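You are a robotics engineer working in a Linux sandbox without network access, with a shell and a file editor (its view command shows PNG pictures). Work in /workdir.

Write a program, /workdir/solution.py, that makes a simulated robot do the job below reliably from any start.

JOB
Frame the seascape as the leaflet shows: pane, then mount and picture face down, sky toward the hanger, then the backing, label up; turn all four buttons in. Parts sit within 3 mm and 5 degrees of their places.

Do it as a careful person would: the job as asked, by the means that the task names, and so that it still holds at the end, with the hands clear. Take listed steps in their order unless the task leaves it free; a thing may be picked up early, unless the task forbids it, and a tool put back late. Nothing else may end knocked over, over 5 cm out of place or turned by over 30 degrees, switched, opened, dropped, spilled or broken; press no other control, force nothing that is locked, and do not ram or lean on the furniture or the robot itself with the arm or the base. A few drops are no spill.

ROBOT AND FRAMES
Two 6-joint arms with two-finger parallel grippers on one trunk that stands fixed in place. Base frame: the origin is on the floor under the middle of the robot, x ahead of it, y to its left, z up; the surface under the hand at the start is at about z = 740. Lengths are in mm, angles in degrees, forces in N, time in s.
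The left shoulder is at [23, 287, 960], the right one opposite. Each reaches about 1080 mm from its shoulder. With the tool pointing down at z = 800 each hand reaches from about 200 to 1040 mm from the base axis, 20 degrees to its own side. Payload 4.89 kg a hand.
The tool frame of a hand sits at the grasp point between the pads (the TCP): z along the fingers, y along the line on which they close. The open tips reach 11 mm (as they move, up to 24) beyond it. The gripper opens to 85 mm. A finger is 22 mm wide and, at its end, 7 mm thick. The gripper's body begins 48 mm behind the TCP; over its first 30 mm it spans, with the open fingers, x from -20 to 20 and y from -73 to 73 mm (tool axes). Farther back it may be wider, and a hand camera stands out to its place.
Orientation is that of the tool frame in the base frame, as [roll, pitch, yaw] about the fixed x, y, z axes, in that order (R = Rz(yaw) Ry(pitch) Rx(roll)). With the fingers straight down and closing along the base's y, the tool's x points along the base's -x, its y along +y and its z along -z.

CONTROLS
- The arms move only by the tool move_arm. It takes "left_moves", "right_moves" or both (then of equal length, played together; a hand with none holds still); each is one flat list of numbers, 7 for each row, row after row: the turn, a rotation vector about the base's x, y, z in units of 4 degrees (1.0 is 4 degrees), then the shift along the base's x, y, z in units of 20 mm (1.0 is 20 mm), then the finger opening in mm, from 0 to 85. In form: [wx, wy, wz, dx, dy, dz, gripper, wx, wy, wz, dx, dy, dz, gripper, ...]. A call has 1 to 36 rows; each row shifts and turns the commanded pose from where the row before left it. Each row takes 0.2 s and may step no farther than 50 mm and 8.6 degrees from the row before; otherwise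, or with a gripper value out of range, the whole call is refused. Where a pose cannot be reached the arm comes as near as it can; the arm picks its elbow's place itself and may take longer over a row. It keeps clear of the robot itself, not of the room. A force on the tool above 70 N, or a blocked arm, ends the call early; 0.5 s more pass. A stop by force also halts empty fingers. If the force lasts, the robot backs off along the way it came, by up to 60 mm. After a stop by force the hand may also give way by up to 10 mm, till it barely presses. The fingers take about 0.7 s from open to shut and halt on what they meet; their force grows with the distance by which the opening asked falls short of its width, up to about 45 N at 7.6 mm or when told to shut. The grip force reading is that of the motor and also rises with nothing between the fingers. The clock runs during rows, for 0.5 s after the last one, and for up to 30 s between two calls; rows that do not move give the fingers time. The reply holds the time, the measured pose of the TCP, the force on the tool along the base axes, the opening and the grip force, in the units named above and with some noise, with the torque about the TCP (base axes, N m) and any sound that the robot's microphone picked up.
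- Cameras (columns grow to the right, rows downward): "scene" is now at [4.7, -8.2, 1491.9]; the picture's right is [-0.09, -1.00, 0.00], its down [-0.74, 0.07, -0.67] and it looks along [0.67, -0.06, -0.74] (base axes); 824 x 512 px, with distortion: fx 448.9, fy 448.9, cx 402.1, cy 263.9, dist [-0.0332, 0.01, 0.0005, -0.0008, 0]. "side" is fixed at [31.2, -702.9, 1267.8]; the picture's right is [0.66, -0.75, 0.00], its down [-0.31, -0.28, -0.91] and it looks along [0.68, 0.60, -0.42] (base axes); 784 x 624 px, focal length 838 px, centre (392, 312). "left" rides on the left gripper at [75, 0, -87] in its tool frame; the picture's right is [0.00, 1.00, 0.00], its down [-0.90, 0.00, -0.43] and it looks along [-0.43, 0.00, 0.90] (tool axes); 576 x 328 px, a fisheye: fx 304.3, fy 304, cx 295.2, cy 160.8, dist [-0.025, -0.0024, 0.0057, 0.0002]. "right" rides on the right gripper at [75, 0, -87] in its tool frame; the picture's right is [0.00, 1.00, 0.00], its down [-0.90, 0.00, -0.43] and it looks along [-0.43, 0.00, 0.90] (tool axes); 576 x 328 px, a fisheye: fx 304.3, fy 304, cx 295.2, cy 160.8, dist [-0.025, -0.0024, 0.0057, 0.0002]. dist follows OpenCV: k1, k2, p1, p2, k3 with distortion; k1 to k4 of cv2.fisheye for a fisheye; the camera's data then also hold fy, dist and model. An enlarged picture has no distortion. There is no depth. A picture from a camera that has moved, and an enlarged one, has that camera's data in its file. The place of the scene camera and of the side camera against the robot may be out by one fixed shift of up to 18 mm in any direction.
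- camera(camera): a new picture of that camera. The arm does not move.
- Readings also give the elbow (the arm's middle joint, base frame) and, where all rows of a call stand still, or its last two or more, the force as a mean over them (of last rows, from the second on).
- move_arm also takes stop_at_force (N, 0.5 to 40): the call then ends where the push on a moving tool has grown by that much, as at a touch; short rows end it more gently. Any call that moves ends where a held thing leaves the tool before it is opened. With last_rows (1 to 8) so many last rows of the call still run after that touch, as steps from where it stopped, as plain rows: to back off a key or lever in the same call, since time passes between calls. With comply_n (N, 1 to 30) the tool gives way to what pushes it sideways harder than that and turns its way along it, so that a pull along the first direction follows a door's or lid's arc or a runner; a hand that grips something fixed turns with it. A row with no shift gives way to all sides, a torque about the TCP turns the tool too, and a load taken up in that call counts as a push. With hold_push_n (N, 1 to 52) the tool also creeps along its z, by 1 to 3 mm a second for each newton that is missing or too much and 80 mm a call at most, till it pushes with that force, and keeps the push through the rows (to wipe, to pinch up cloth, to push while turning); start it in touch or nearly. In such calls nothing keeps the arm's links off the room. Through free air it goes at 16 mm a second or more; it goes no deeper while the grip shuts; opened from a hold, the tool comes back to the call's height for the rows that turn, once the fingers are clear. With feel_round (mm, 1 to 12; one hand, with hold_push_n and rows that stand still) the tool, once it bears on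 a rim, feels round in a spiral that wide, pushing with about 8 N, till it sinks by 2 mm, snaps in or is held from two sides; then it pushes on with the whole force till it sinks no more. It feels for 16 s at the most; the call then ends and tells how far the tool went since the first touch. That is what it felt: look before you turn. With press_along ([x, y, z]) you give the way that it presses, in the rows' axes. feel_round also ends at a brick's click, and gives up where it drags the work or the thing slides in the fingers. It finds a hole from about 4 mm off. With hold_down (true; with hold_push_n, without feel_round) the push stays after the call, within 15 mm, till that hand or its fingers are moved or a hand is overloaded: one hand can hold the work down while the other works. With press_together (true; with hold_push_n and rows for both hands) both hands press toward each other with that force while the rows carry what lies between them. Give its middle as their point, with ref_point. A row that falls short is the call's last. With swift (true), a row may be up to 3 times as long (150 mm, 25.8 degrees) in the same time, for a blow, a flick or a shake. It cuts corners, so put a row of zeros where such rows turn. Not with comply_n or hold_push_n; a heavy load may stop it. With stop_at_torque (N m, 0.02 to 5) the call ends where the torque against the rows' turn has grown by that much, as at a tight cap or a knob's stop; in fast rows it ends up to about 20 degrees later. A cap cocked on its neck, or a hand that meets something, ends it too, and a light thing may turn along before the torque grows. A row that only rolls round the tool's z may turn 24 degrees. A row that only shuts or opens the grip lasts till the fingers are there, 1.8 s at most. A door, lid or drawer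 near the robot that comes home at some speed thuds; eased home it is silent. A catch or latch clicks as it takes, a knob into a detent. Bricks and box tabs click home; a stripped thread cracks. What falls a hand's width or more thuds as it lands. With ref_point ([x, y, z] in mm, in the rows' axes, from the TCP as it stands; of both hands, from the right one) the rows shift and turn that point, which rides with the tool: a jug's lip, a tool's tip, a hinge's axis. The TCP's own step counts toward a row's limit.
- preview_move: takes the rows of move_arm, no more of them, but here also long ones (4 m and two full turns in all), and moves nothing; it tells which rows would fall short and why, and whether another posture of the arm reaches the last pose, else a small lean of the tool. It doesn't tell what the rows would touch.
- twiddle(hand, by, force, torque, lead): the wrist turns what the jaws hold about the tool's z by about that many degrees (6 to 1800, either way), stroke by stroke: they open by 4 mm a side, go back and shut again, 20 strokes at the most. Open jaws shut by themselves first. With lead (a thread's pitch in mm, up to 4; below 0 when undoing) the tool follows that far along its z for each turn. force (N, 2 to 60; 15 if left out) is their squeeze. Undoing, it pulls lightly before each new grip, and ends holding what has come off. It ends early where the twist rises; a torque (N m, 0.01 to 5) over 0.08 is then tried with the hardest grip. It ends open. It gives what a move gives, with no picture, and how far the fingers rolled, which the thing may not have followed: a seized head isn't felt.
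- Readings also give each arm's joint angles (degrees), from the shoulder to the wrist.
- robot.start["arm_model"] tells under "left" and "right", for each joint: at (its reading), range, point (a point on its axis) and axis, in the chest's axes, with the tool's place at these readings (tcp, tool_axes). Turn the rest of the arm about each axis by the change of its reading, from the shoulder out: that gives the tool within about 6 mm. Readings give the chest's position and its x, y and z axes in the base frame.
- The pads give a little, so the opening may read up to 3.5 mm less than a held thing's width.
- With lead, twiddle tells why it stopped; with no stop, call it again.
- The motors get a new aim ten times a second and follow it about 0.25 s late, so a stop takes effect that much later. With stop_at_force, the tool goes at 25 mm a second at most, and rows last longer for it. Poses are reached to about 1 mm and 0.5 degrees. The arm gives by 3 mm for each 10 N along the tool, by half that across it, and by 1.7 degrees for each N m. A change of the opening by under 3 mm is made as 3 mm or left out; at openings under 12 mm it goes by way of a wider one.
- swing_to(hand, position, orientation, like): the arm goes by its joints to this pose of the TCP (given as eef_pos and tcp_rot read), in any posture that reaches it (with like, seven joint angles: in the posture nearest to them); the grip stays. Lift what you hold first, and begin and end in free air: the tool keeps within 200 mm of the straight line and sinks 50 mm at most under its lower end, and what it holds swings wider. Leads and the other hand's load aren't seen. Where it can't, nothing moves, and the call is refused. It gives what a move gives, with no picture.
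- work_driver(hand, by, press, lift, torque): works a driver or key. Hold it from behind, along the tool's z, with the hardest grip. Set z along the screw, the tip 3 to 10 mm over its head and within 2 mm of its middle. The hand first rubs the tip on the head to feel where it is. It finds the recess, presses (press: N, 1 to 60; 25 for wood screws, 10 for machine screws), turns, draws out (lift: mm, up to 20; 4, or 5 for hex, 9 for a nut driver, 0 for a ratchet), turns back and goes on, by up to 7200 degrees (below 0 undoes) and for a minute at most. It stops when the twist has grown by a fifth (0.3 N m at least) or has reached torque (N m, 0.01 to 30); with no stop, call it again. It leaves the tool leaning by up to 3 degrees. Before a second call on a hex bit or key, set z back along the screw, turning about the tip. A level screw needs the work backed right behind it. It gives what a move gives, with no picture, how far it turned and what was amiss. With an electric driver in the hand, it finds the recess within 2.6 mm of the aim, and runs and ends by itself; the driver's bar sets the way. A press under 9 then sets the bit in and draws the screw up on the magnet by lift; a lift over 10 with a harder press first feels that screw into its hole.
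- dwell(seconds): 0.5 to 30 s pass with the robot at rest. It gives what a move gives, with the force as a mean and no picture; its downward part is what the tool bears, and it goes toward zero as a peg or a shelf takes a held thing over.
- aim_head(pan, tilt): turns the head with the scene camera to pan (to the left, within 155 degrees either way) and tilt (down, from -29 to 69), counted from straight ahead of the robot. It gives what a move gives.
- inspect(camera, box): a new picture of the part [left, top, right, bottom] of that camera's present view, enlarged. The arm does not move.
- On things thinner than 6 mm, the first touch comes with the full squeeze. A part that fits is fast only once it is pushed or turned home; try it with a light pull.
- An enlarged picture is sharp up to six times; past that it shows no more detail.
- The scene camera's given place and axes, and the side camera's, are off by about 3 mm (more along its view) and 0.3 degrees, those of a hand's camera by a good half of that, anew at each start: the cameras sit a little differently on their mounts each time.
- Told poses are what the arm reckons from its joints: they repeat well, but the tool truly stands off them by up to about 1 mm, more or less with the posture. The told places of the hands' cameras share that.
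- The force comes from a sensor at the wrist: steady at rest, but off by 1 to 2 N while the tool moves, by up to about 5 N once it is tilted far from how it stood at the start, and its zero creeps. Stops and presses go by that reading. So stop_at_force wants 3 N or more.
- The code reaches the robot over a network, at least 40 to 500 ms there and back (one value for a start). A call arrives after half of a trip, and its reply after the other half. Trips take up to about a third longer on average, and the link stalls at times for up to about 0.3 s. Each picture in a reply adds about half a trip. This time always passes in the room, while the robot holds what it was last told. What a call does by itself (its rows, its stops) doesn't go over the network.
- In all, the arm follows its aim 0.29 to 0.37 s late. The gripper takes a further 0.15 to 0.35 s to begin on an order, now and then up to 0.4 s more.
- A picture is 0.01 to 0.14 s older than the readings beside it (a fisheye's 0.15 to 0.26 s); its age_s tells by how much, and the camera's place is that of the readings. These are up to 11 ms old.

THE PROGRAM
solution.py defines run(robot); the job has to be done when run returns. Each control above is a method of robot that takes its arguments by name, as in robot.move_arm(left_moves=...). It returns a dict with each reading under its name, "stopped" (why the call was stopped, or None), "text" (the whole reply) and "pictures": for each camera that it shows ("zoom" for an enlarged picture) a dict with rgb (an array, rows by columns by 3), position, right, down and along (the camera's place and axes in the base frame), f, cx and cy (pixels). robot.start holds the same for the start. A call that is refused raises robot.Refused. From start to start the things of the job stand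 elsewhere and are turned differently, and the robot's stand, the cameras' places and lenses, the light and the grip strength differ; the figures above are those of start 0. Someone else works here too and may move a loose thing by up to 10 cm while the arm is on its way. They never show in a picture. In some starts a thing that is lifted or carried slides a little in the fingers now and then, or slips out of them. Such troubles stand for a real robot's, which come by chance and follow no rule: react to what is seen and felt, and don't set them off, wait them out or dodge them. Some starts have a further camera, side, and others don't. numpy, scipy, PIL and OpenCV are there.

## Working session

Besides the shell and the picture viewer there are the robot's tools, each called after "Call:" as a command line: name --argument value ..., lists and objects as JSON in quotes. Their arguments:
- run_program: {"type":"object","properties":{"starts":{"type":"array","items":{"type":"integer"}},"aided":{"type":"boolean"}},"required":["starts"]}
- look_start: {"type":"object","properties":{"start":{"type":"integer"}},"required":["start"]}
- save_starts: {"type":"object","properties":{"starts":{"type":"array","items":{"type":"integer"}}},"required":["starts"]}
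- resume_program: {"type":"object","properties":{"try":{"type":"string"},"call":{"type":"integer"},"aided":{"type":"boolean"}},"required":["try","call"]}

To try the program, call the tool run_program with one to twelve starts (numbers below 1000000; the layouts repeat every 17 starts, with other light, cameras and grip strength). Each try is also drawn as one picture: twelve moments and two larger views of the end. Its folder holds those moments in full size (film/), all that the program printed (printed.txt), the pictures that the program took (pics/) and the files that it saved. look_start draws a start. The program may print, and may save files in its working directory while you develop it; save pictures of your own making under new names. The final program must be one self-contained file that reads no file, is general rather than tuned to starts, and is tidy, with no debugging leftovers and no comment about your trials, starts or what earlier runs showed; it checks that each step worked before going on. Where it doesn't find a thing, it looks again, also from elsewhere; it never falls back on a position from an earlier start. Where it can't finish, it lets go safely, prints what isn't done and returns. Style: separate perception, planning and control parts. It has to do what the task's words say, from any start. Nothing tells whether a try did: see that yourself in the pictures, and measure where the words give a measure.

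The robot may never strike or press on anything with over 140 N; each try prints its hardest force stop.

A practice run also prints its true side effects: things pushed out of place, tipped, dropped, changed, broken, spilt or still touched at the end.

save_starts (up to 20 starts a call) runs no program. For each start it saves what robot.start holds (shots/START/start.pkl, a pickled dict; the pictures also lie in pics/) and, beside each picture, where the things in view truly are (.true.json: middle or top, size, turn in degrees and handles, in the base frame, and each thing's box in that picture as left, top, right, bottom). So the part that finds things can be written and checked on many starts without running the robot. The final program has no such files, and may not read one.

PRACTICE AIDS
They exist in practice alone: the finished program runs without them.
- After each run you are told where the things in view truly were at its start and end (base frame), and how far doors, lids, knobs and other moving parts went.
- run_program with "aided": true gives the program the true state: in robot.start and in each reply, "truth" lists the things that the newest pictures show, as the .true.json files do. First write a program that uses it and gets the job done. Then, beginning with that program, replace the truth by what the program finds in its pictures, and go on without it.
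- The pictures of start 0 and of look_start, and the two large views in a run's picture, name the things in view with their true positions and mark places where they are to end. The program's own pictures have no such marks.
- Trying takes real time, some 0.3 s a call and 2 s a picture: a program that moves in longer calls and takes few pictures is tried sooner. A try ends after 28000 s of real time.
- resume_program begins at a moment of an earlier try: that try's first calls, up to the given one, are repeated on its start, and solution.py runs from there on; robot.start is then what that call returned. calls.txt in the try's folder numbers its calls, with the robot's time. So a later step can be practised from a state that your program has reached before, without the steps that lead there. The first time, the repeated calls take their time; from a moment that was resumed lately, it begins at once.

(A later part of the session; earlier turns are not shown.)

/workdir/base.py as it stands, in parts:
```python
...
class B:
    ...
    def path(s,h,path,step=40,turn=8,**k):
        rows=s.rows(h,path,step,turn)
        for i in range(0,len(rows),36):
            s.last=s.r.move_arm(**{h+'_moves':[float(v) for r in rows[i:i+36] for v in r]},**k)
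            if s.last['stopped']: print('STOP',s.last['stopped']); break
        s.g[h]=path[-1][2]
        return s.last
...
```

View /workdir/runs/020_start1008/film.png

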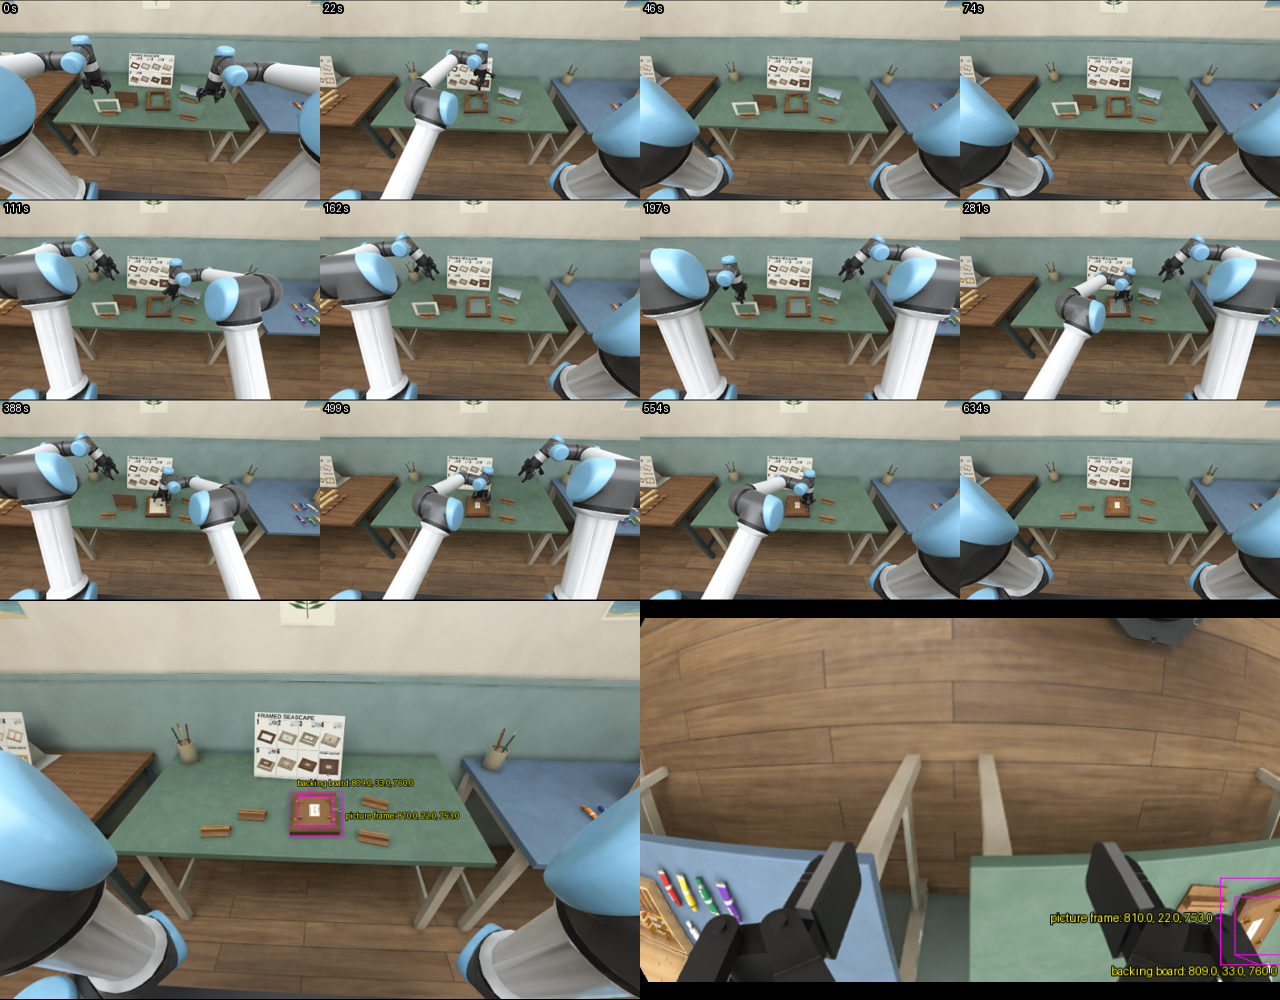

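Call:
run_program --starts '[1012,1013,1014,1015,1016,1017,1018,1019]'

```text
start 1012: the program ran to its end; ended at 551 s after 259 calls; force stops 0; side effects: none; picture: runs/021_start1012/film.png
truly, at the start (base frame, mm): picture frame middle [824.0, 55.0, 753.0], turned -116.0 degrees; clear pane middle [665.0, -223.0, 813.0], turned -124.0 degrees; window mount middle [649.0, 312.0, 813.0], turned -87.0 degrees; seascape middle [793.0, -202.0, 813.0], turned -61.0 degrees; backing board middle [795.0, 311.0, 813.0], turned -124.0 degrees; slotted holder middle [647.0, 312.0, 753.0], turned -87.0 degrees; slotted holder middle [663.0, -222.0, 753.0], turned -124.0 degrees; near left turn button middle [783.0, 122.0, 766.0], turned to 0.0 degrees (shut 0.0, open 90.0); near right turn button middle [746.0, 45.0, 766.0], turned to 0.0 degrees (shut 0.0, open 90.0); slotted holder middle [792.0, -203.0, 753.0], turned -61.0 degrees; slotted holder middle [795.0, 311.0, 753.0], turned -124.0 degrees
truly, at the end (base frame, mm): picture frame middle [787.0, 55.0, 753.0], turned -116.0 degrees; clear pane middle [796.0, 50.0, 754.0], turned -116.0 degrees; window mount middle [796.0, 51.0, 755.0], turned -116.0 degrees; seascape middle [795.0, 50.0, 757.0], turned -116.0 degrees; backing board middle [795.0, 50.0, 760.0], turned -116.0 degrees
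truly, parts that move: near left turn button turns from 0 (shut) to 90 (open) degrees: 0 at the start, 0 to 90 on the way, 90 at the end; near right turn button turns from 0 (shut) to 90 (open) degrees: 0 at the start, 0 to 90 on the way, 90 at the end; far left turn button turns from 0 (shut) to 90 (open) degrees: 0 at the start, 0 to 90 on the way, 90 at the end; far right turn button turns from 0 (shut) to 90 (open) degrees: 0 at the start, 0 to 90 on the way, 90 at the end
The seascape is framed.

start 1013: the program ran to its end; ended at 546 s after 253 calls; force stops 0; side effects: none; picture: runs/021_start1013/film.png
truly, at the start (base frame, mm): picture frame middle [686.0, 116.0, 753.0], turned -175.0 degrees; clear pane middle [596.0, -106.0, 813.0], turned -100.0 degrees; window mount middle [573.0, 363.0, 813.0], turned -79.0 degrees; seascape middle [737.0, -196.0, 813.0], turned -117.0 degrees; backing board middle [704.0, 339.0, 813.0], turned -81.0 degrees; slotted holder middle [572.0, 363.0, 753.0], turned -79.0 degrees; slotted holder middle [595.0, -106.0, 753.0], turned -100.0 degrees; near right turn button middle [638.0, 177.0, 766.0], turned to 0.0 degrees (shut 0.0, open 90.0); slotted holder middle [704.0, 339.0, 753.0], turned -81.0 degrees; far right turn button middle [651.0, 26.0, 766.0], turned to 0.0 degrees (shut 0.0, open 90.0); near left turn button middle [723.0, 184.0, 766.0], turned to 0.0 degrees (shut 0.0, open 90.0); slotted holder middle [735.0, -195.0, 753.0], turned -117.0 degrees; far left turn button middle [736.0, 33.0, 766.0], turned to 0.0 degrees (shut 0.0, open 90.0)
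truly, at the end (base frame, mm): picture frame middle [686.0, 110.0, 753.0], turned -176.0 degrees; clear pane middle [688.0, 99.0, 754.0], turned -176.0 degrees; window mount middle [687.0, 99.0, 755.0], turned -176.0 degrees; seascape middle [688.0, 99.0, 757.0], turned -176.0 degrees; backing board middle [687.0, 99.0, 760.0], turned -176.0 degrees; slotted holder middle [572.0, 363.0, 753.0], turned -79.0 degrees
truly, parts that move: near right turn button turns from 0 (shut) to 90 (open) degrees: 0 at the start, 0 to 90 on the way, 90 at the end; far right turn button turns from 0 (shut) to 90 (open) degrees: 0 at the start, 0 to 90 on the way, 90 at the end; near left turn button turns from 0 (shut) to 90 (open) degrees: 0 at the start, 0 to 90 on the way, 90 at the end; far left turn button turns from 0 (shut) to 90 (open) degrees: 0 at the start, 0 to 90 on the way, 90 at the end
The seascape is framed.

start 1014: the program ran to its end; ended at 534 s after 267 calls; force stops 0; side effects: none; picture: runs/021_start1014/film.png
truly, at the start (base frame, mm): picture frame middle [698.0, 40.0, 753.0], turned 165.0 degrees; clear pane middle [572.0, -223.0, 813.0], turned -99.0 degrees; window mount middle [641.0, 378.0, 813.0], turned -52.0 degrees; seascape middle [729.0, -249.0, 813.0], turned -99.0 degrees; backing board middle [800.0, 371.0, 813.0], turned -104.0 degrees; slotted holder middle [639.0, 377.0, 753.0], turned -52.0 degrees; near right turn button middle [675.0, 114.0, 766.0], turned to 0.0 degrees (shut 0.0, open 90.0); slotted holder middle [571.0, -223.0, 753.0], turned -99.0 degrees; slotted holder middle [800.0, 371.0, 753.0], turned -104.0 degrees; near left turn button middle [757.0, 91.0, 766.0], turned to 0.0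 degrees (shut 0.0, open 90.0); far right turn button middle [634.0, -33.0, 766.0], turned to 0.0 degrees (shut 0.0, open 90.0); far left turn button middle [716.0, -55.0, 766.0], turned to 0.0 degrees (shut 0.0, open 90.0); slotted holder middle [727.0, -249.0, 753.0], turned -99.0 degrees
truly, at the end (base frame, mm): picture frame middle [697.0, 32.0, 753.0], turned 165.0 degrees; clear pane middle [694.0, 22.0, 754.0], turned 165.0 degrees; window mount middle [694.0, 21.0, 755.0], turned 165.0 degrees; seascape middle [695.0, 22.0, 757.0], turned 165.0 degrees; backing board middle [695.0, 22.0, 760.0], turned 165.0 degrees; slotted holder middle [639.0, 377.0, 753.0], turned -52.0 degrees
truly, parts that move: near right turn button turns from 0 (shut) to 90 (open) degrees: 0 at the start, 0 to 90 on the way, 90 at the end; near left turn button turns from 0 (shut) to 90 (open) degrees: 0 at the start, 0 to 90 on the way, 90 at the end; far right turn button turns from 0 (shut) to 90 (open) degrees: 0 at the start, 0 to 90 on the way, 90 at the end; far left turn button turns from 0 (shut) to 90 (open) degrees: 0 at the start, 0 to 90 on the way, 90 at the end
The seascape is framed.

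start 1015: the program ran to its end; ended at 570 s after 278 calls; force stops 0; side effects: none; picture: runs/021_start1015/film.png
truly, at the start (base frame, mm): picture frame middle [855.0, -19.0, 753.0], turned 169.0 degrees; clear pane middle [771.0, -351.0, 813.0], turned -65.0 degrees; window mount middle [782.0, 229.0, 813.0], turned -62.0 degrees; seascape middle [898.0, -349.0, 813.0], turned -115.0 degrees; backing board middle [974.0, 242.0, 813.0], turned -114.0 degrees; slotted holder middle [769.0, -352.0, 753.0], turned -65.0 degrees; far right turn button middle [797.0, -96.0, 766.0], turned to 0.0 degrees (shut 0.0, open 90.0); slotted holder middle [897.0, -348.0, 753.0], turned -115.0 degrees; far left turn button middle [880.0, -113.0, 766.0], turned to 0.0 degrees (shut 0.0, open 90.0); slotted holder middle [780.0, 228.0, 753.0], turned -62.0 degrees; near right turn button middle [826.0, 53.0, 766.0], turned to 0.0 degrees (shut 0.0, open 90.0)
truly, at the end (base frame, mm): picture frame middle [810.0, -2.0, 753.0], turned 169.0 degrees; clear pane middle [809.0, -12.0, 754.0], turned 169.0 degrees; window mount middle [807.0, -12.0, 755.0], turned 169.0 degrees; seascape middle [808.0, -12.0, 757.0], turned 169.0 degrees; backing board middle [807.0, -12.0, 760.0], turned 169.0 degrees
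truly, parts that move: far right turn button turns from 0 (shut) to 90 (open) degrees: 0 at the start, 0 to 90 on the way, 90 at the end; far left turn button turns from 0 (shut) to 90 (open) degrees: 0 at the start, 0 to 90 on the way, 90 at the end; near right turn button turns from 0 (shut) to 90 (open) degrees: 0 at the start, 0 to 90 on the way, 90 at the end; near left turn button turns from 0 (shut) to 90 (open) degrees: 0 at the start, 0 to 90 on the way, 90 at the end
The seascape is framed.

start 1016: the program ran to its end; ended at 557 s after 259 calls; force stops 0; side effects: none; picture: runs/021_start1016/film.png
truly, at the start (base frame, mm): picture frame middle [676.0, -70.0, 753.0], turned -14.0 degrees; clear pane middle [590.0, -325.0, 813.0], turned -72.0 degrees; window mount middle [598.0, 219.0, 813.0], turned -113.0 degrees; seascape middle [734.0, -313.0, 813.0], turned -66.0 degrees; backing board middle [710.0, 284.0, 813.0], turned -90.0 degrees; slotted holder middle [588.0, -325.0, 753.0], turned -72.0 degrees; slotted holder middle [732.0, -314.0, 753.0], turned -66.0 degrees; near right turn button middle [701.0, -144.0, 766.0], turned to 0.0 degrees (shut 0.0, open 90.0); near left turn button middle [618.0, -123.0, 766.0], turned to 0.0 degrees (shut 0.0, open 90.0); slotted holder middle [596.0, 219.0, 753.0], turned -113.0 degrees; far left turn button middle [656.0, 24.0, 766.0], turned to 0.0 degrees (shut 0.0, open 90.0); far right turn button middle [738.0, 3.0, 766.0], turned to 0.0 degrees (shut 0.0, open 90.0); slotted holder middle [710.0, 284.0, 753.0], turned -90.0 degrees
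truly, at the end (base frame, mm): picture frame middle [679.0, -65.0, 753.0], turned -14.0 degrees; clear pane middle [681.0, -55.0, 754.0], turned -14.0 degrees; window mount middle [682.0, -54.0, 755.0], turned -14.0 degrees; seascape middle [682.0, -54.0, 757.0], turned -14.0 degrees; backing board middle [682.0, -55.0, 760.0], turned -14.0 degrees
truly, parts that move: near right turn button turns from 0 (shut) to 90 (open) degrees: 0 at the start, 0 to 90 on the way, 90 at the end; near left turn button turns from 0 (shut) to 90 (open) degrees: 0 at the start, 0 to 90 on the way, 90 at the end; far left turn button turns from 0 (shut) to 90 (open) degrees: 0 at the start, 0 to 90 on the way, 90 at the end; far right turn button turns from 0 (shut) to 90 (open) degrees: 0 at the start, 0 to 90 on the way, 90 at the end
The seascape is framed.

start 1017: the program ran to its end; ended at 644 s after 265 calls; force stops 0; side effects: none; picture: runs/021_start1017/film.png
truly, at the start (base frame, mm): picture frame middle [789.0, -56.0, 753.0], turned -13.0 degrees; clear pane middle [654.0, -340.0, 813.0], turned -125.0 degrees; window mount middle [673.0, 173.0, 813.0], turned -118.0 degrees; seascape middle [806.0, -347.0, 813.0], turned -82.0 degrees; backing board middle [811.0, 273.0, 813.0], turned -122.0 degrees; slotted holder middle [653.0, -339.0, 753.0], turned -125.0 degrees; slotted holder middle [671.0, 174.0, 753.0], turned -118.0 degrees; near left turn button middle [733.0, -110.0, 766.0], turned to 0.0 degrees (shut 0.0, open 90.0); slotted holder middle [811.0, 273.0, 753.0], turned -122.0 degrees; slotted holder middle [804.0, -347.0, 753.0], turned -82.0 degrees; far left turn button middle [767.0, 38.0, 766.0], turned to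 0.0 degrees (shut 0.0, open 90.0); near right turn button middle [816.0, -129.0, 766.0], turned to 0.0 degrees (shut 0.0, open 90.0); far right turn button middle [850.0, 19.0, 766.0], turned to 0.0 degrees (shut 0.0, open 90.0)
truly, at the end (base frame, mm): picture frame middle [791.0, -51.0, 753.0], turned -12.0 degrees; clear pane middle [794.0, -40.0, 754.0], turned -12.0 degrees; window mount middle [794.0, -40.0, 755.0], turned -12.0 degrees; seascape middle [794.0, -40.0, 757.0], turned -12.0 degrees; backing board middle [794.0, -40.0, 760.0], turned -12.0 degrees
truly, parts that move: near left turn button turns from 0 (shut) to 90 (open) degrees: 0 at the start, 0 to 90 on the way, 90 at the end; far left turn button turns from 0 (shut) to 90 (open) degrees: 0 at the start, 0 to 90 on the way, 90 at the end; near right turn button turns from 0 (shut) to 90 (open) degrees: 0 at the start, 0 to 90 on the way, 90 at the end; far right turn button turns from 0 (shut) to 90 (open) degrees: 0 at the start, 0 to 90 on the way, 90 at the end
The seascape is framed.

start 1018: the program ran to its end; ended at 557 s after 255 calls; force stops 0; side effects: none; picture: runs/021_start1018/film.png
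truly, at the start (base frame, mm): picture frame middle [656.0, 6.0, 753.0], turned -21.0 degrees; clear pane middle [606.0, -270.0, 813.0], turned -71.0 degrees; window mount middle [572.0, 315.0, 813.0], turned -119.0 degrees; seascape middle [752.0, -268.0, 813.0], turned -102.0 degrees; backing board middle [723.0, 254.0, 813.0], turned -116.0 degrees; slotted holder middle [604.0, -271.0, 753.0], turned -71.0 degrees; slotted holder middle [750.0, -268.0, 753.0], turned -102.0 degrees; slotted holder middle [571.0, 316.0, 753.0], turned -119.0 degrees; slotted holder middle [723.0, 253.0, 753.0], turned -116.0 degrees; far left turn button middle [647.0, 102.0, 766.0], turned to 0.0 degrees (shut 0.0, open 90.0); near right turn button middle [673.0, -70.0, 766.0], turned to 0.0 degrees (shut 0.0, open 90.0); near left turn button middle [593.0, -40.0, 766.0], turned to 0.0 degrees (shut 0.0, open 90.0); far right turn button middle [727.0, 72.0, 766.0], turned to 0.0 degrees (shut 0.0, open 90.0)
truly, at the end (base frame, mm): picture frame middle [660.0, 12.0, 753.0], turned -21.0 degrees; clear pane middle [665.0, 22.0, 754.0], turned -21.0 degrees; window mount middle [664.0, 22.0, 755.0], turned -21.0 degrees; seascape middle [665.0, 21.0, 757.0], turned -21.0 degrees; backing board middle [664.0, 22.0, 760.0], turned -21.0 degrees; slotted holder middle [570.0, 316.0, 753.0], turned -119.0 degrees
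truly, parts that move: far left turn button turns from 0 (shut) to 90 (open) degrees: 0 at the start, 0 to 90 on the way, 90 at the end; near right turn button turns from 0 (shut) to 90 (open) degrees: 0 at the start, 0 to 90 on the way, 90 at the end; near left turn button turns from 0 (shut) to 90 (open) degrees: 0 at the start, 0 to 90 on the way, 90 at the end; far right turn button turns from 0 (shut) to 90 (open) degrees: 0 at the start, 0 to 90 on the way, 90 at the end
The seascape is framed.

start 1019: the program ran to its end; ended at 655 s after 285 calls; force stops 0; side effects: none; picture: runs/021_start1019/film.png
truly, at the start (base frame, mm): picture frame middle [819.0, -47.0, 753.0], turned 29.0 degrees; clear pane middle [742.0, -368.0, 813.0], turned -111.0 degrees; window mount middle [703.0, 230.0, 813.0], turned -90.0 degrees; seascape middle [915.0, -307.0, 813.0], turned -91.0 degrees; backing board middle [836.0, 226.0, 813.0], turned -108.0 degrees; slotted holder middle [740.0, -367.0, 753.0], turned -111.0 degrees; near left turn button middle [814.0, -125.0, 766.0], turned to 0.0 degrees (shut 0.0, open 90.0); slotted holder middle [913.0, -307.0, 753.0], turned -91.0 degrees; far left turn button middle [739.0, 7.0, 766.0], turned to 0.0 degrees (shut 0.0, open 90.0); near right turn button middle [888.0, -83.0, 766.0], turned to 0.0 degrees (shut 0.0, open 90.0)
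truly, at the end (base frame, mm): picture frame middle [785.0, -17.0, 753.0], turned 30.0 degrees; clear pane middle [781.0, -8.0, 754.0], turned 30.0 degrees; window mount middle [780.0, -8.0, 755.0], turned 30.0 degrees; seascape middle [780.0, -8.0, 757.0], turned 30.0 degrees; backing board middle [780.0, -9.0, 760.0], turned 30.0 degrees
truly, parts that move: near left turn button turns from 0 (shut) to 90 (open) degrees: 0 at the start, 0 to 90 on the way, 90 at the end; far left turn button turns from 0 (shut) to 90 (open) degrees: 0 at the start, 0 to 90 on the way, 90 at the end; near right turn button turns from 0 (shut) to 90 (open) degrees: 0 at the start, 0 to 90 on the way, 90 at the end; far right turn button turns from 0 (shut) to 90 (open) degrees: 0 at the start, 0 to 90 on the way, 90 at the end
The seascape is framed.
```

```bash
cd /workdir && md5sum solution.py; ls runs/021_start1019; head -12 runs/021_start1019/calls.txt | cut -c1-260; ls runs/021_start1019/pics | wc -l; python3 - <<'E'
import numpy as np
# reported true end states: frame x,y,yaw ; pane, mount, seascape, backing x,y,yaw
D={1003:[(612,-61,-8),(613,-50,-8),(614,-50,-8),(613,-50,-8),(614,-50,-8)],
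1004:[(742,39,20),(738,48,20),(738,49,20),(738,49,20),(739,50,20)],
1005:[(759,78,81),(749,80,80),(748,80,80),(748,80,80),(748,79,80)],
1006:[(711,40,93),(701,39,93),(700,40,93),(700,39,94),(700,39,94)],
1007:[(770,-50,-78),(780,-48,-78),(781,-47,-78),(781,-48,-78),(781,-47,-78)],
1008:[(810,22,3),(810,33,3),(810,34,3),(810,33,3),(809,33,3)],
1009:[(776,-8,120),(768,-13,120),(767,-13,120),(767,-14,120),(767,-13,120)],
1010:[(726,-62,152),(720,-71,152),(720,-71,152),(721,-71,152),(721,-71,152)],
1011:[(705,-11,91),(694,-10,91),(694,-11,91),(694,-11,91),(694,-11,91)],
1012:[(787,55,-116),(796,50,-116),(796,51,-116),(795,50,-116),(795,50,-116)],
1013:[(686,110,-176),(688,99,-176),(687,99,-176),(688,99,-176),(687,99,-176)],
1014:[(697,32,165),(694,22,165),(694,21,165),(695,22,165),(695,22,165)],
1015:[(810,-2,169),(809,-12,169),(807,-12,169),(808,-12,169),(807,-12,169)],
1016:[(679,-65,-14),(681,-55,-14),(682,-54,-14),(682,-54,-14),(682,-55,-14)],
1017:[(791,-51,-12),(794,-40,-12),(794,-40,-12),(794,-40,-12),(794,-40,-12)],
1018:[(660,12,-21),(665,22,-21),(664,22,-21),(665,21,-21),(664,22,-21)],
1019:[(785,-17,30),(781,-8,30),(780,-8,30),(780,-8,30),(780,-9,30)]}
for k,(f,*S) in D.items():
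    a=np.radians(f[2]); c=np.array(f[:2])+10.6*np.array([-np.sin(a),np.cos(a)])
    print(k,[round(float(np.linalg.norm(s[:2]-c)),1) for s in S],max(abs(s[2]-f[2]) for s in S))
E
```

```text
3305bea742d3ca3ce16fa9b343c77a8e  solution.py
calls.txt
film
film.png
pics
printed.txt
solution.py
1 0.2 s camera
2 0.7 s camera
3 1.1 s camera
4 2.7 s move_arm
5 6.1 s move_arm
6 6.4 s camera
7 8.2 s aim_head
8 8.5 s camera
9 14.3 s move_arm
10 14.6 s inspect
11 18.4 s move_arm
12 18.7 s inspect
168
1003 [0.7, 0.7, 0.7, 0.7] 0
1004 [1.0, 0.4, 0.4, 1.2] 0
1005 [0.6, 0.6, 0.6, 0.8] 1
1006 [0.7, 0.7, 0.6, 0.6] 1
1007 [0.4, 1.0, 0.7, 1.0] 0
1008 [0.7, 1.5, 0.7, 0.6] 0
1009 [1.2, 0.3, 0.7, 0.3] 0
1010 [1.1, 1.1, 0.4, 0.4] 0
1011 [1.3, 0.4, 0.4, 0.4] 0
1012 [0.6, 0.8, 1.6, 1.6] 0
1013 [1.3, 0.5, 1.3, 0.5] 0
1014 [0.4, 0.8, 0.8, 0.8] 0
1015 [1.1, 1.1, 0.4, 1.1] 0
1016 [0.6, 0.8, 0.8, 0.5] 0
1017 [1.0, 1.0, 1.0, 1.0] 0
1018 [1.2, 0.2, 1.5, 0.2] 0
1019 [1.3, 0.3, 0.3, 1.2] 0
```

```bash
cd /workdir && python3 - <<'E'
import glob,itertools,json,cv2,numpy as np,sys,os
sys.path.insert(0,'tmp')
for d in sorted(glob.glob('runs/02[01]_*'))+['runs/019_start83','runs/019_start91','runs/019_start86']:
    c=[l.split()[3] for l in open(d+'/calls.txt') if l[0].isdigit()]
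    s=''.join({'move_arm':'m','inspect':'i','camera':'C','aim_head':'h'}[x] for x in c)
    o=''.join((str(n) if n>1 else '.') if k=='m' else k*n for k,n in ((k,len(list(g))) for k,g in itertools.groupby(s)))
    print(d[-9:],o.replace('.i','|'))
E
```

```text
start1003 CCC2ChC|||2i|||C2i4i||||||||||i13i7C2i4i|||||||i13i7C2i4i|||||||||i13i7C2i4i|||||||||i2i11i8i9i9i9i10i.
start1004 CCC2ChC|||2i|||C2i4i|||||||||i13i7C2i4i|||||||i13i7C2i4i||||||||||i13i7C2i4i||||||||||||i13i7i9i9i10i10i.
start1005 CCC2ChC|||2i|||C2i4i||||||||||i13i7C2i4i|||||||||||||i2i11i7C2i4i|||||||||||i13i7C2i4i||||||||||||i2i11i7i9i10i10i10i.
start1006 CCC2ChC|||2i|||C2i4i|||||||||||i13i7C2i4i|||||||||||i13i7C2i4i||||||||||||i13i7C2i4i||||||||||||i13i7i9i9i10i10i.
start1007 CCC2ChC|||2i|||C2i4i||||||||i13i7C2i4i||||||||||i13i7C2i4i||||||i13i7C2i4i|||||||||i13i8i9i10i10i10i.
start1008 CCC2ChC|||2i|||C|7C2i4i||||||||||i13i7C2i4i|||5i|||||||i2i11i7C2i4i|||||||||i13i7C2i4i|||||||||i2i11i7i10i10i10i2i10i.
start1009 CCC2ChC|||2i|||C2i4i|||||||||||i13i7C2i4i|||||||||||||i13i7C2i4i||||||||||i13i7C2i4i||||||||||||i13i8i10i10i10i10i.
start1010 CCC2ChC|||2i|||C2i4i||||||||||i13i7C2i4i5i|||||||||i2i2ii2i11i7C2i4i|||||||||i13i7C2i4i||||||||||i2i11i8i9i9i10i10i.
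start1011 CCC2ChC|||2i|||C2i4i|||||||||||||i13i7C2i4i||||||||||||i13i7C2i4i|||||||||||i13i7C2i4i||||||||||||i13i8i9i10i9i9i.
start1012 CCC2ChC|||2i|||C|7C2i4i|||||||i13i7C2i4i||||||||i13i7C2i4i|||||||i13i7C2i4i||||||i13i7i10i10i10i10i.
start1013 CCC2ChC|||2i|||C2i4i|||||||i13i7C2i4i|||||||||i13i7C2i4i|||||||i13i7C2i4i||||||||i13i7i9i10i9i10i.
start1014 CCC2ChC|||2i|||C2i4i||||||||i13i7C2i4i||||||||||||i13i7C2i4i||||||||i13i7C2i4i||||||||||i13i7i10i9i10i9i.
start1015 CCC2ChC|||2i|||C|7C2i4i||||||||||i13i7C2i4i|||||||||i13i7C2i4i||||||||i13i7C2i4i|||||||||i13i7i10i10i10i2i10i.
start1016 CCC2ChC|||2i|||C2i4i||||||||i2i11i7C2i4i||||||||i13i7C2i4i|||||||i13i7C2i4i||||||||||i13i8i9i10i10i9i.
start1017 CCC2ChC|||2i|||C2i4i||||||||||i13i7C2i4i||||||||i13i7C2i4i|||||||||i13i7C2i4i|||||||||i13i7i10i10i10i10i.
start1018 CCC2ChC|||2i|||C2i4i||||||||i13i7C2i4i||||||||i13i7C2i4i|||||||||i13i7C2i4i|||||||i13i7i9i10i9i10i.
start1019 CCC2ChC|||2i|||C|7C2i4i||||||||||||i13i7C2i4i||||||||||i13i7C2i4i||||||||||i13i7C2i4i|||||||||i13i8i10i9i10i10i.
9_start83 CCC2ChC|||2i|||C2i4i||||||||i13i7C2i4i||||5i||||||i2i11i7C2i4i|||||||||i13i7C2i4i|||||||i13i7i9i10i10i10i.
9_start91 CCC2ChC|||2i|||C2i4i||||||||||i13i7C2i4i|||||||||||||i13i7C2i4i||||||||||i13i7C2i4i|||5i||||||||||i13i8i9i10i10i9i.
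9_start86 CCC2ChC|||2i|||C2i4i|||||||||i13i7C2i4i|||||||i13i7C2i4i||||||||||i13i7C2i4i|||||||||||i13i7i9i10i9i10i.
```

```bash
cd /workdir && cat > tmp/final_sheet.py <<'E'
import glob,json,cv2,numpy as np,sys
sys.path.insert(0,'tmp')
rows=[]
for d in sorted(glob.glob('runs/02[01]_*')):
    P=sorted(glob.glob(d+'/pics/*.png'))
    sc=[i for i,p in enumerate(P) if p.endswith('_scene.png')]
    z=[p for p in P[:sc[-1]] if p.endswith('_zoom.png')][-1]   # before the last survey: seascape laid
    last=[p for p in P if p.endswith('_zoom.png')][-1]
    t=[]
    for p in (z,last):
        im=cv2.imread(p); k=250/max(im.shape[:2]); im=cv2.resize(im,None,fx=k,fy=k,interpolation=cv2.INTER_AREA)
        c=np.zeros((250,250,3),np.uint8); c[:im.shape[0],:im.shape[1]]=im[:250,:250]; t.append(c)
    t=np.hstack(t); cv2.putText(t,d[-4:],(4,16),0,0.55,(0,255,255),2); rows.append(t)
rows.append(np.zeros_like(rows[0]))
cv2.imwrite('tmp/final_sheet.png',np.vstack([np.hstack(rows[i:i+3]) for i in range(0,18,3)]))
E
python3 tmp/final_sheet.py
```

```text
(no output)
```

View /workdir/tmp/final_sheet.png

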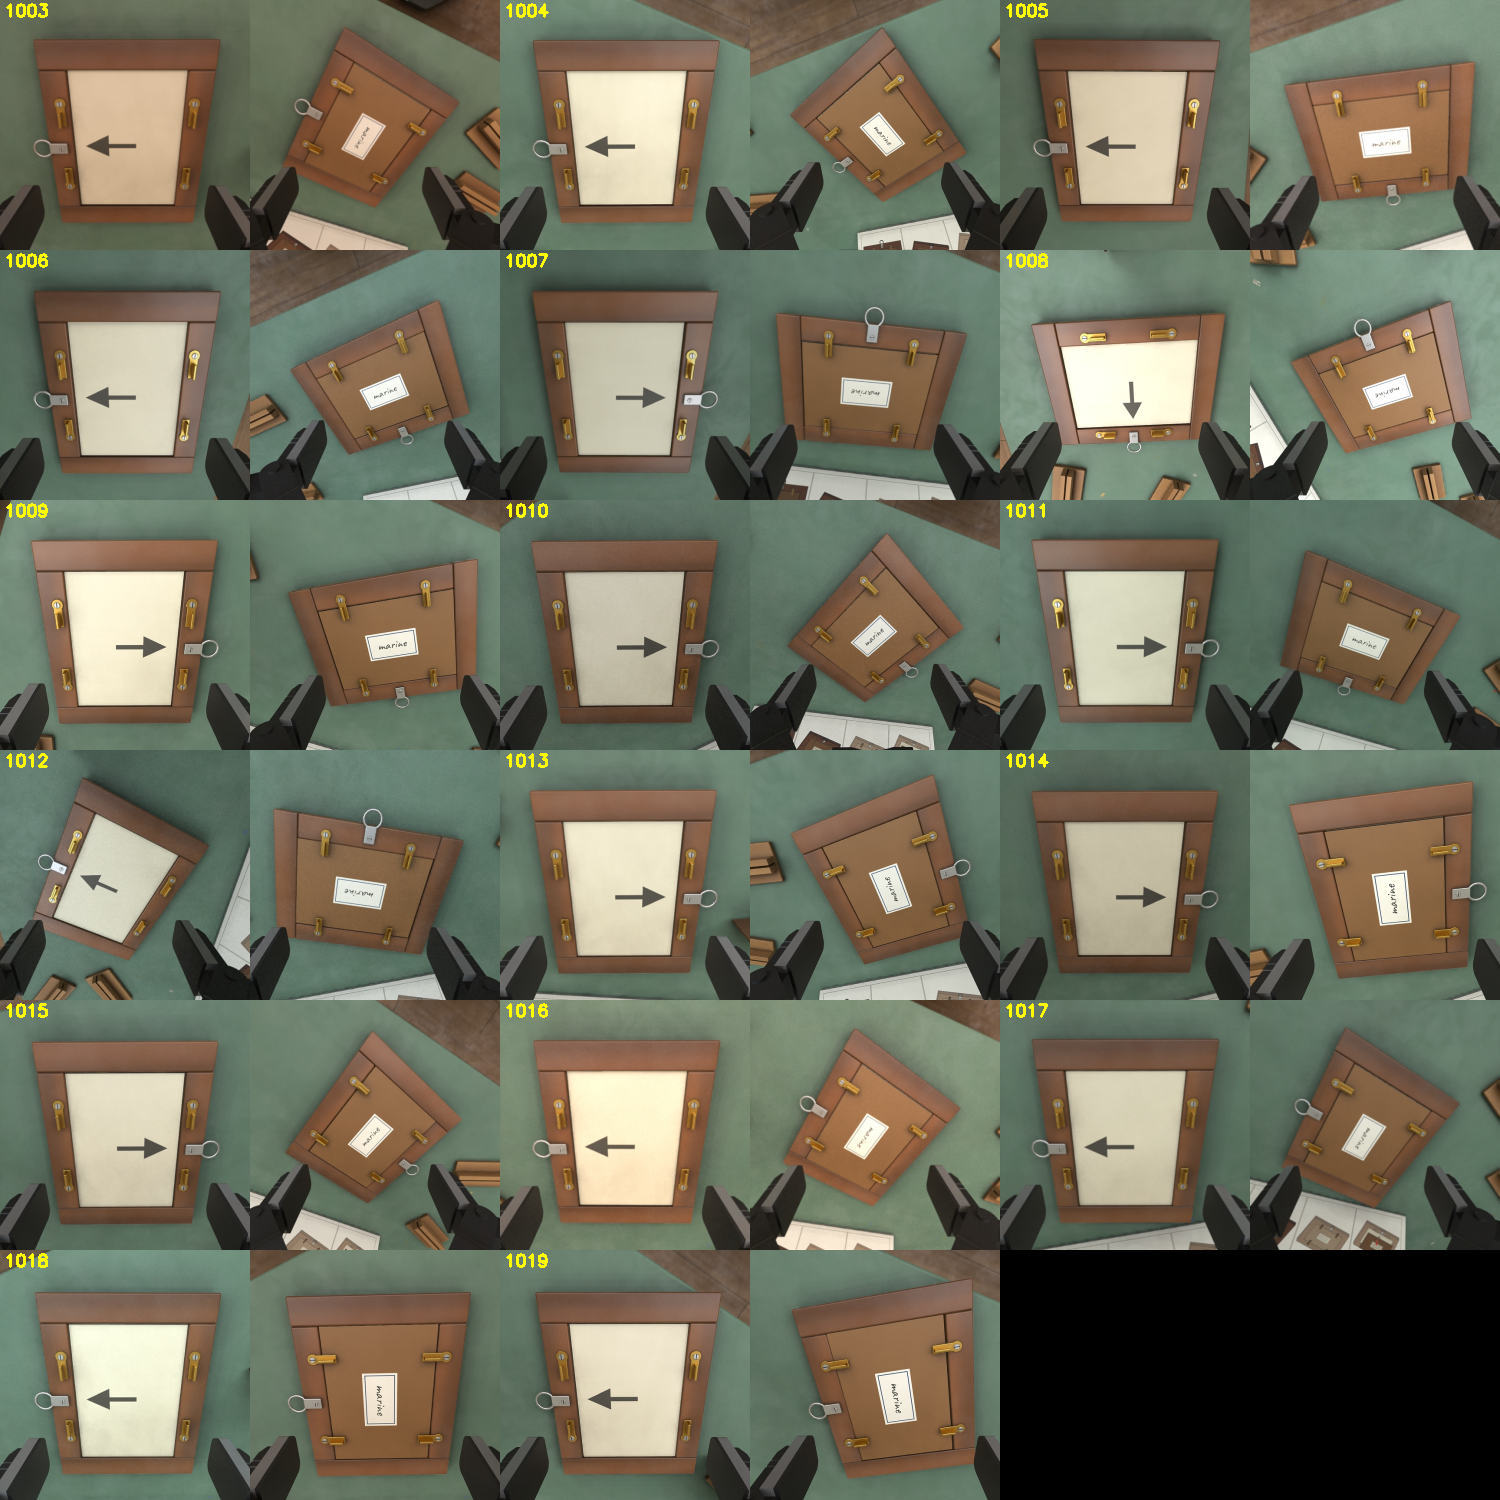

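```bash
cd /workdir && python3 - <<'E'
import glob,itertools,cv2,numpy as np
tiles=[]
for d in ('runs/020_start1008','runs/020_start1010'):
    c=[l.split()[3] for l in open(d+'/calls.txt') if l[0].isdigit()]
    s=''.join({'move_arm':'m','inspect':'i','camera':'C','aim_head':'h'}[x] for x in c)
    Z=sorted(glob.glob(d+'/pics/*_zoom.png')); idx=[k for k,x in enumerate(s) if x=='i']; assert len(Z)==len(idx),(len(Z),len(idx))
    k=s.index('immmmmi'); j=idx.index(k); pick=[j-1,j,j+1,j+2]
    if d.endswith('1010'):
        k2=s.index('immimmiimmi'); j2=idx.index(k2); pick+=[j2-1,j2+1,j2+2,j2+4]
    for p in pick:
        im=cv2.imread(Z[p]); f=360/max(im.shape[:2]); im=cv2.resize(im,None,fx=f,fy=f,interpolation=cv2.INTER_AREA)
        t=np.zeros((360,360,3),np.uint8); t[:im.shape[0],:im.shape[1]]=im[:360,:360]; cv2.putText(t,f'{d[-4:]} call {idx[p]+1}',(4,16),0,0.55,(0,255,255),2); tiles.append(t)
cv2.imwrite('tmp/slips.png',np.vstack([np.hstack(tiles[i:i+4]) for i in range(0,12,4)]))
E
```

```text
(no output)
```

View /workdir/tmp/slips.png

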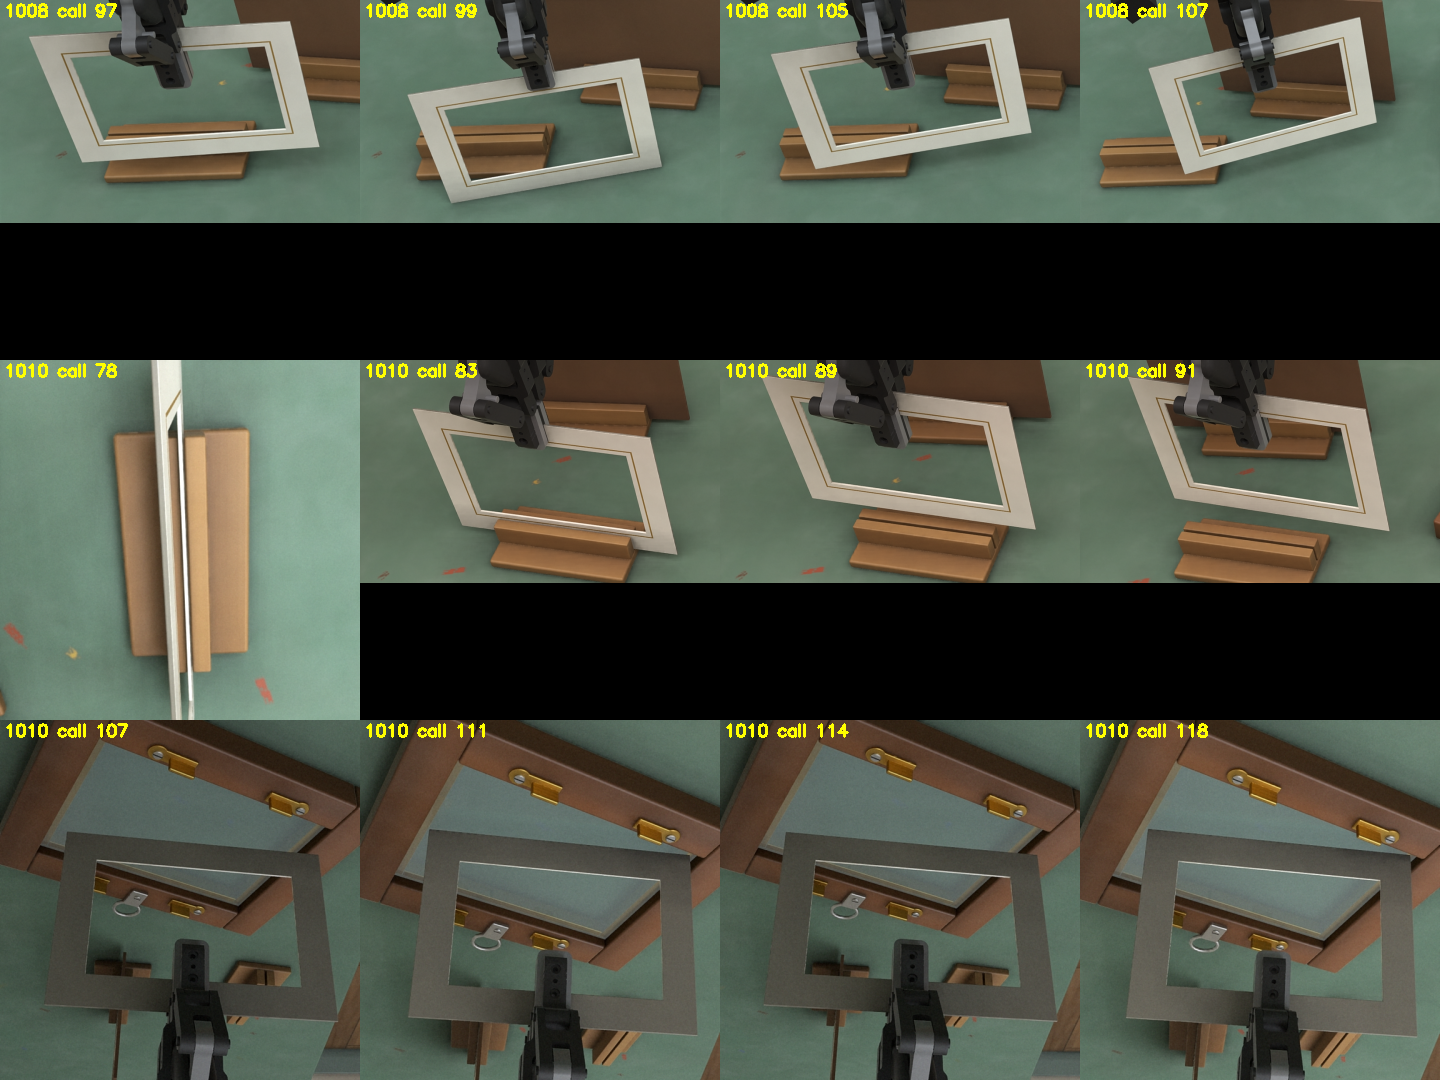

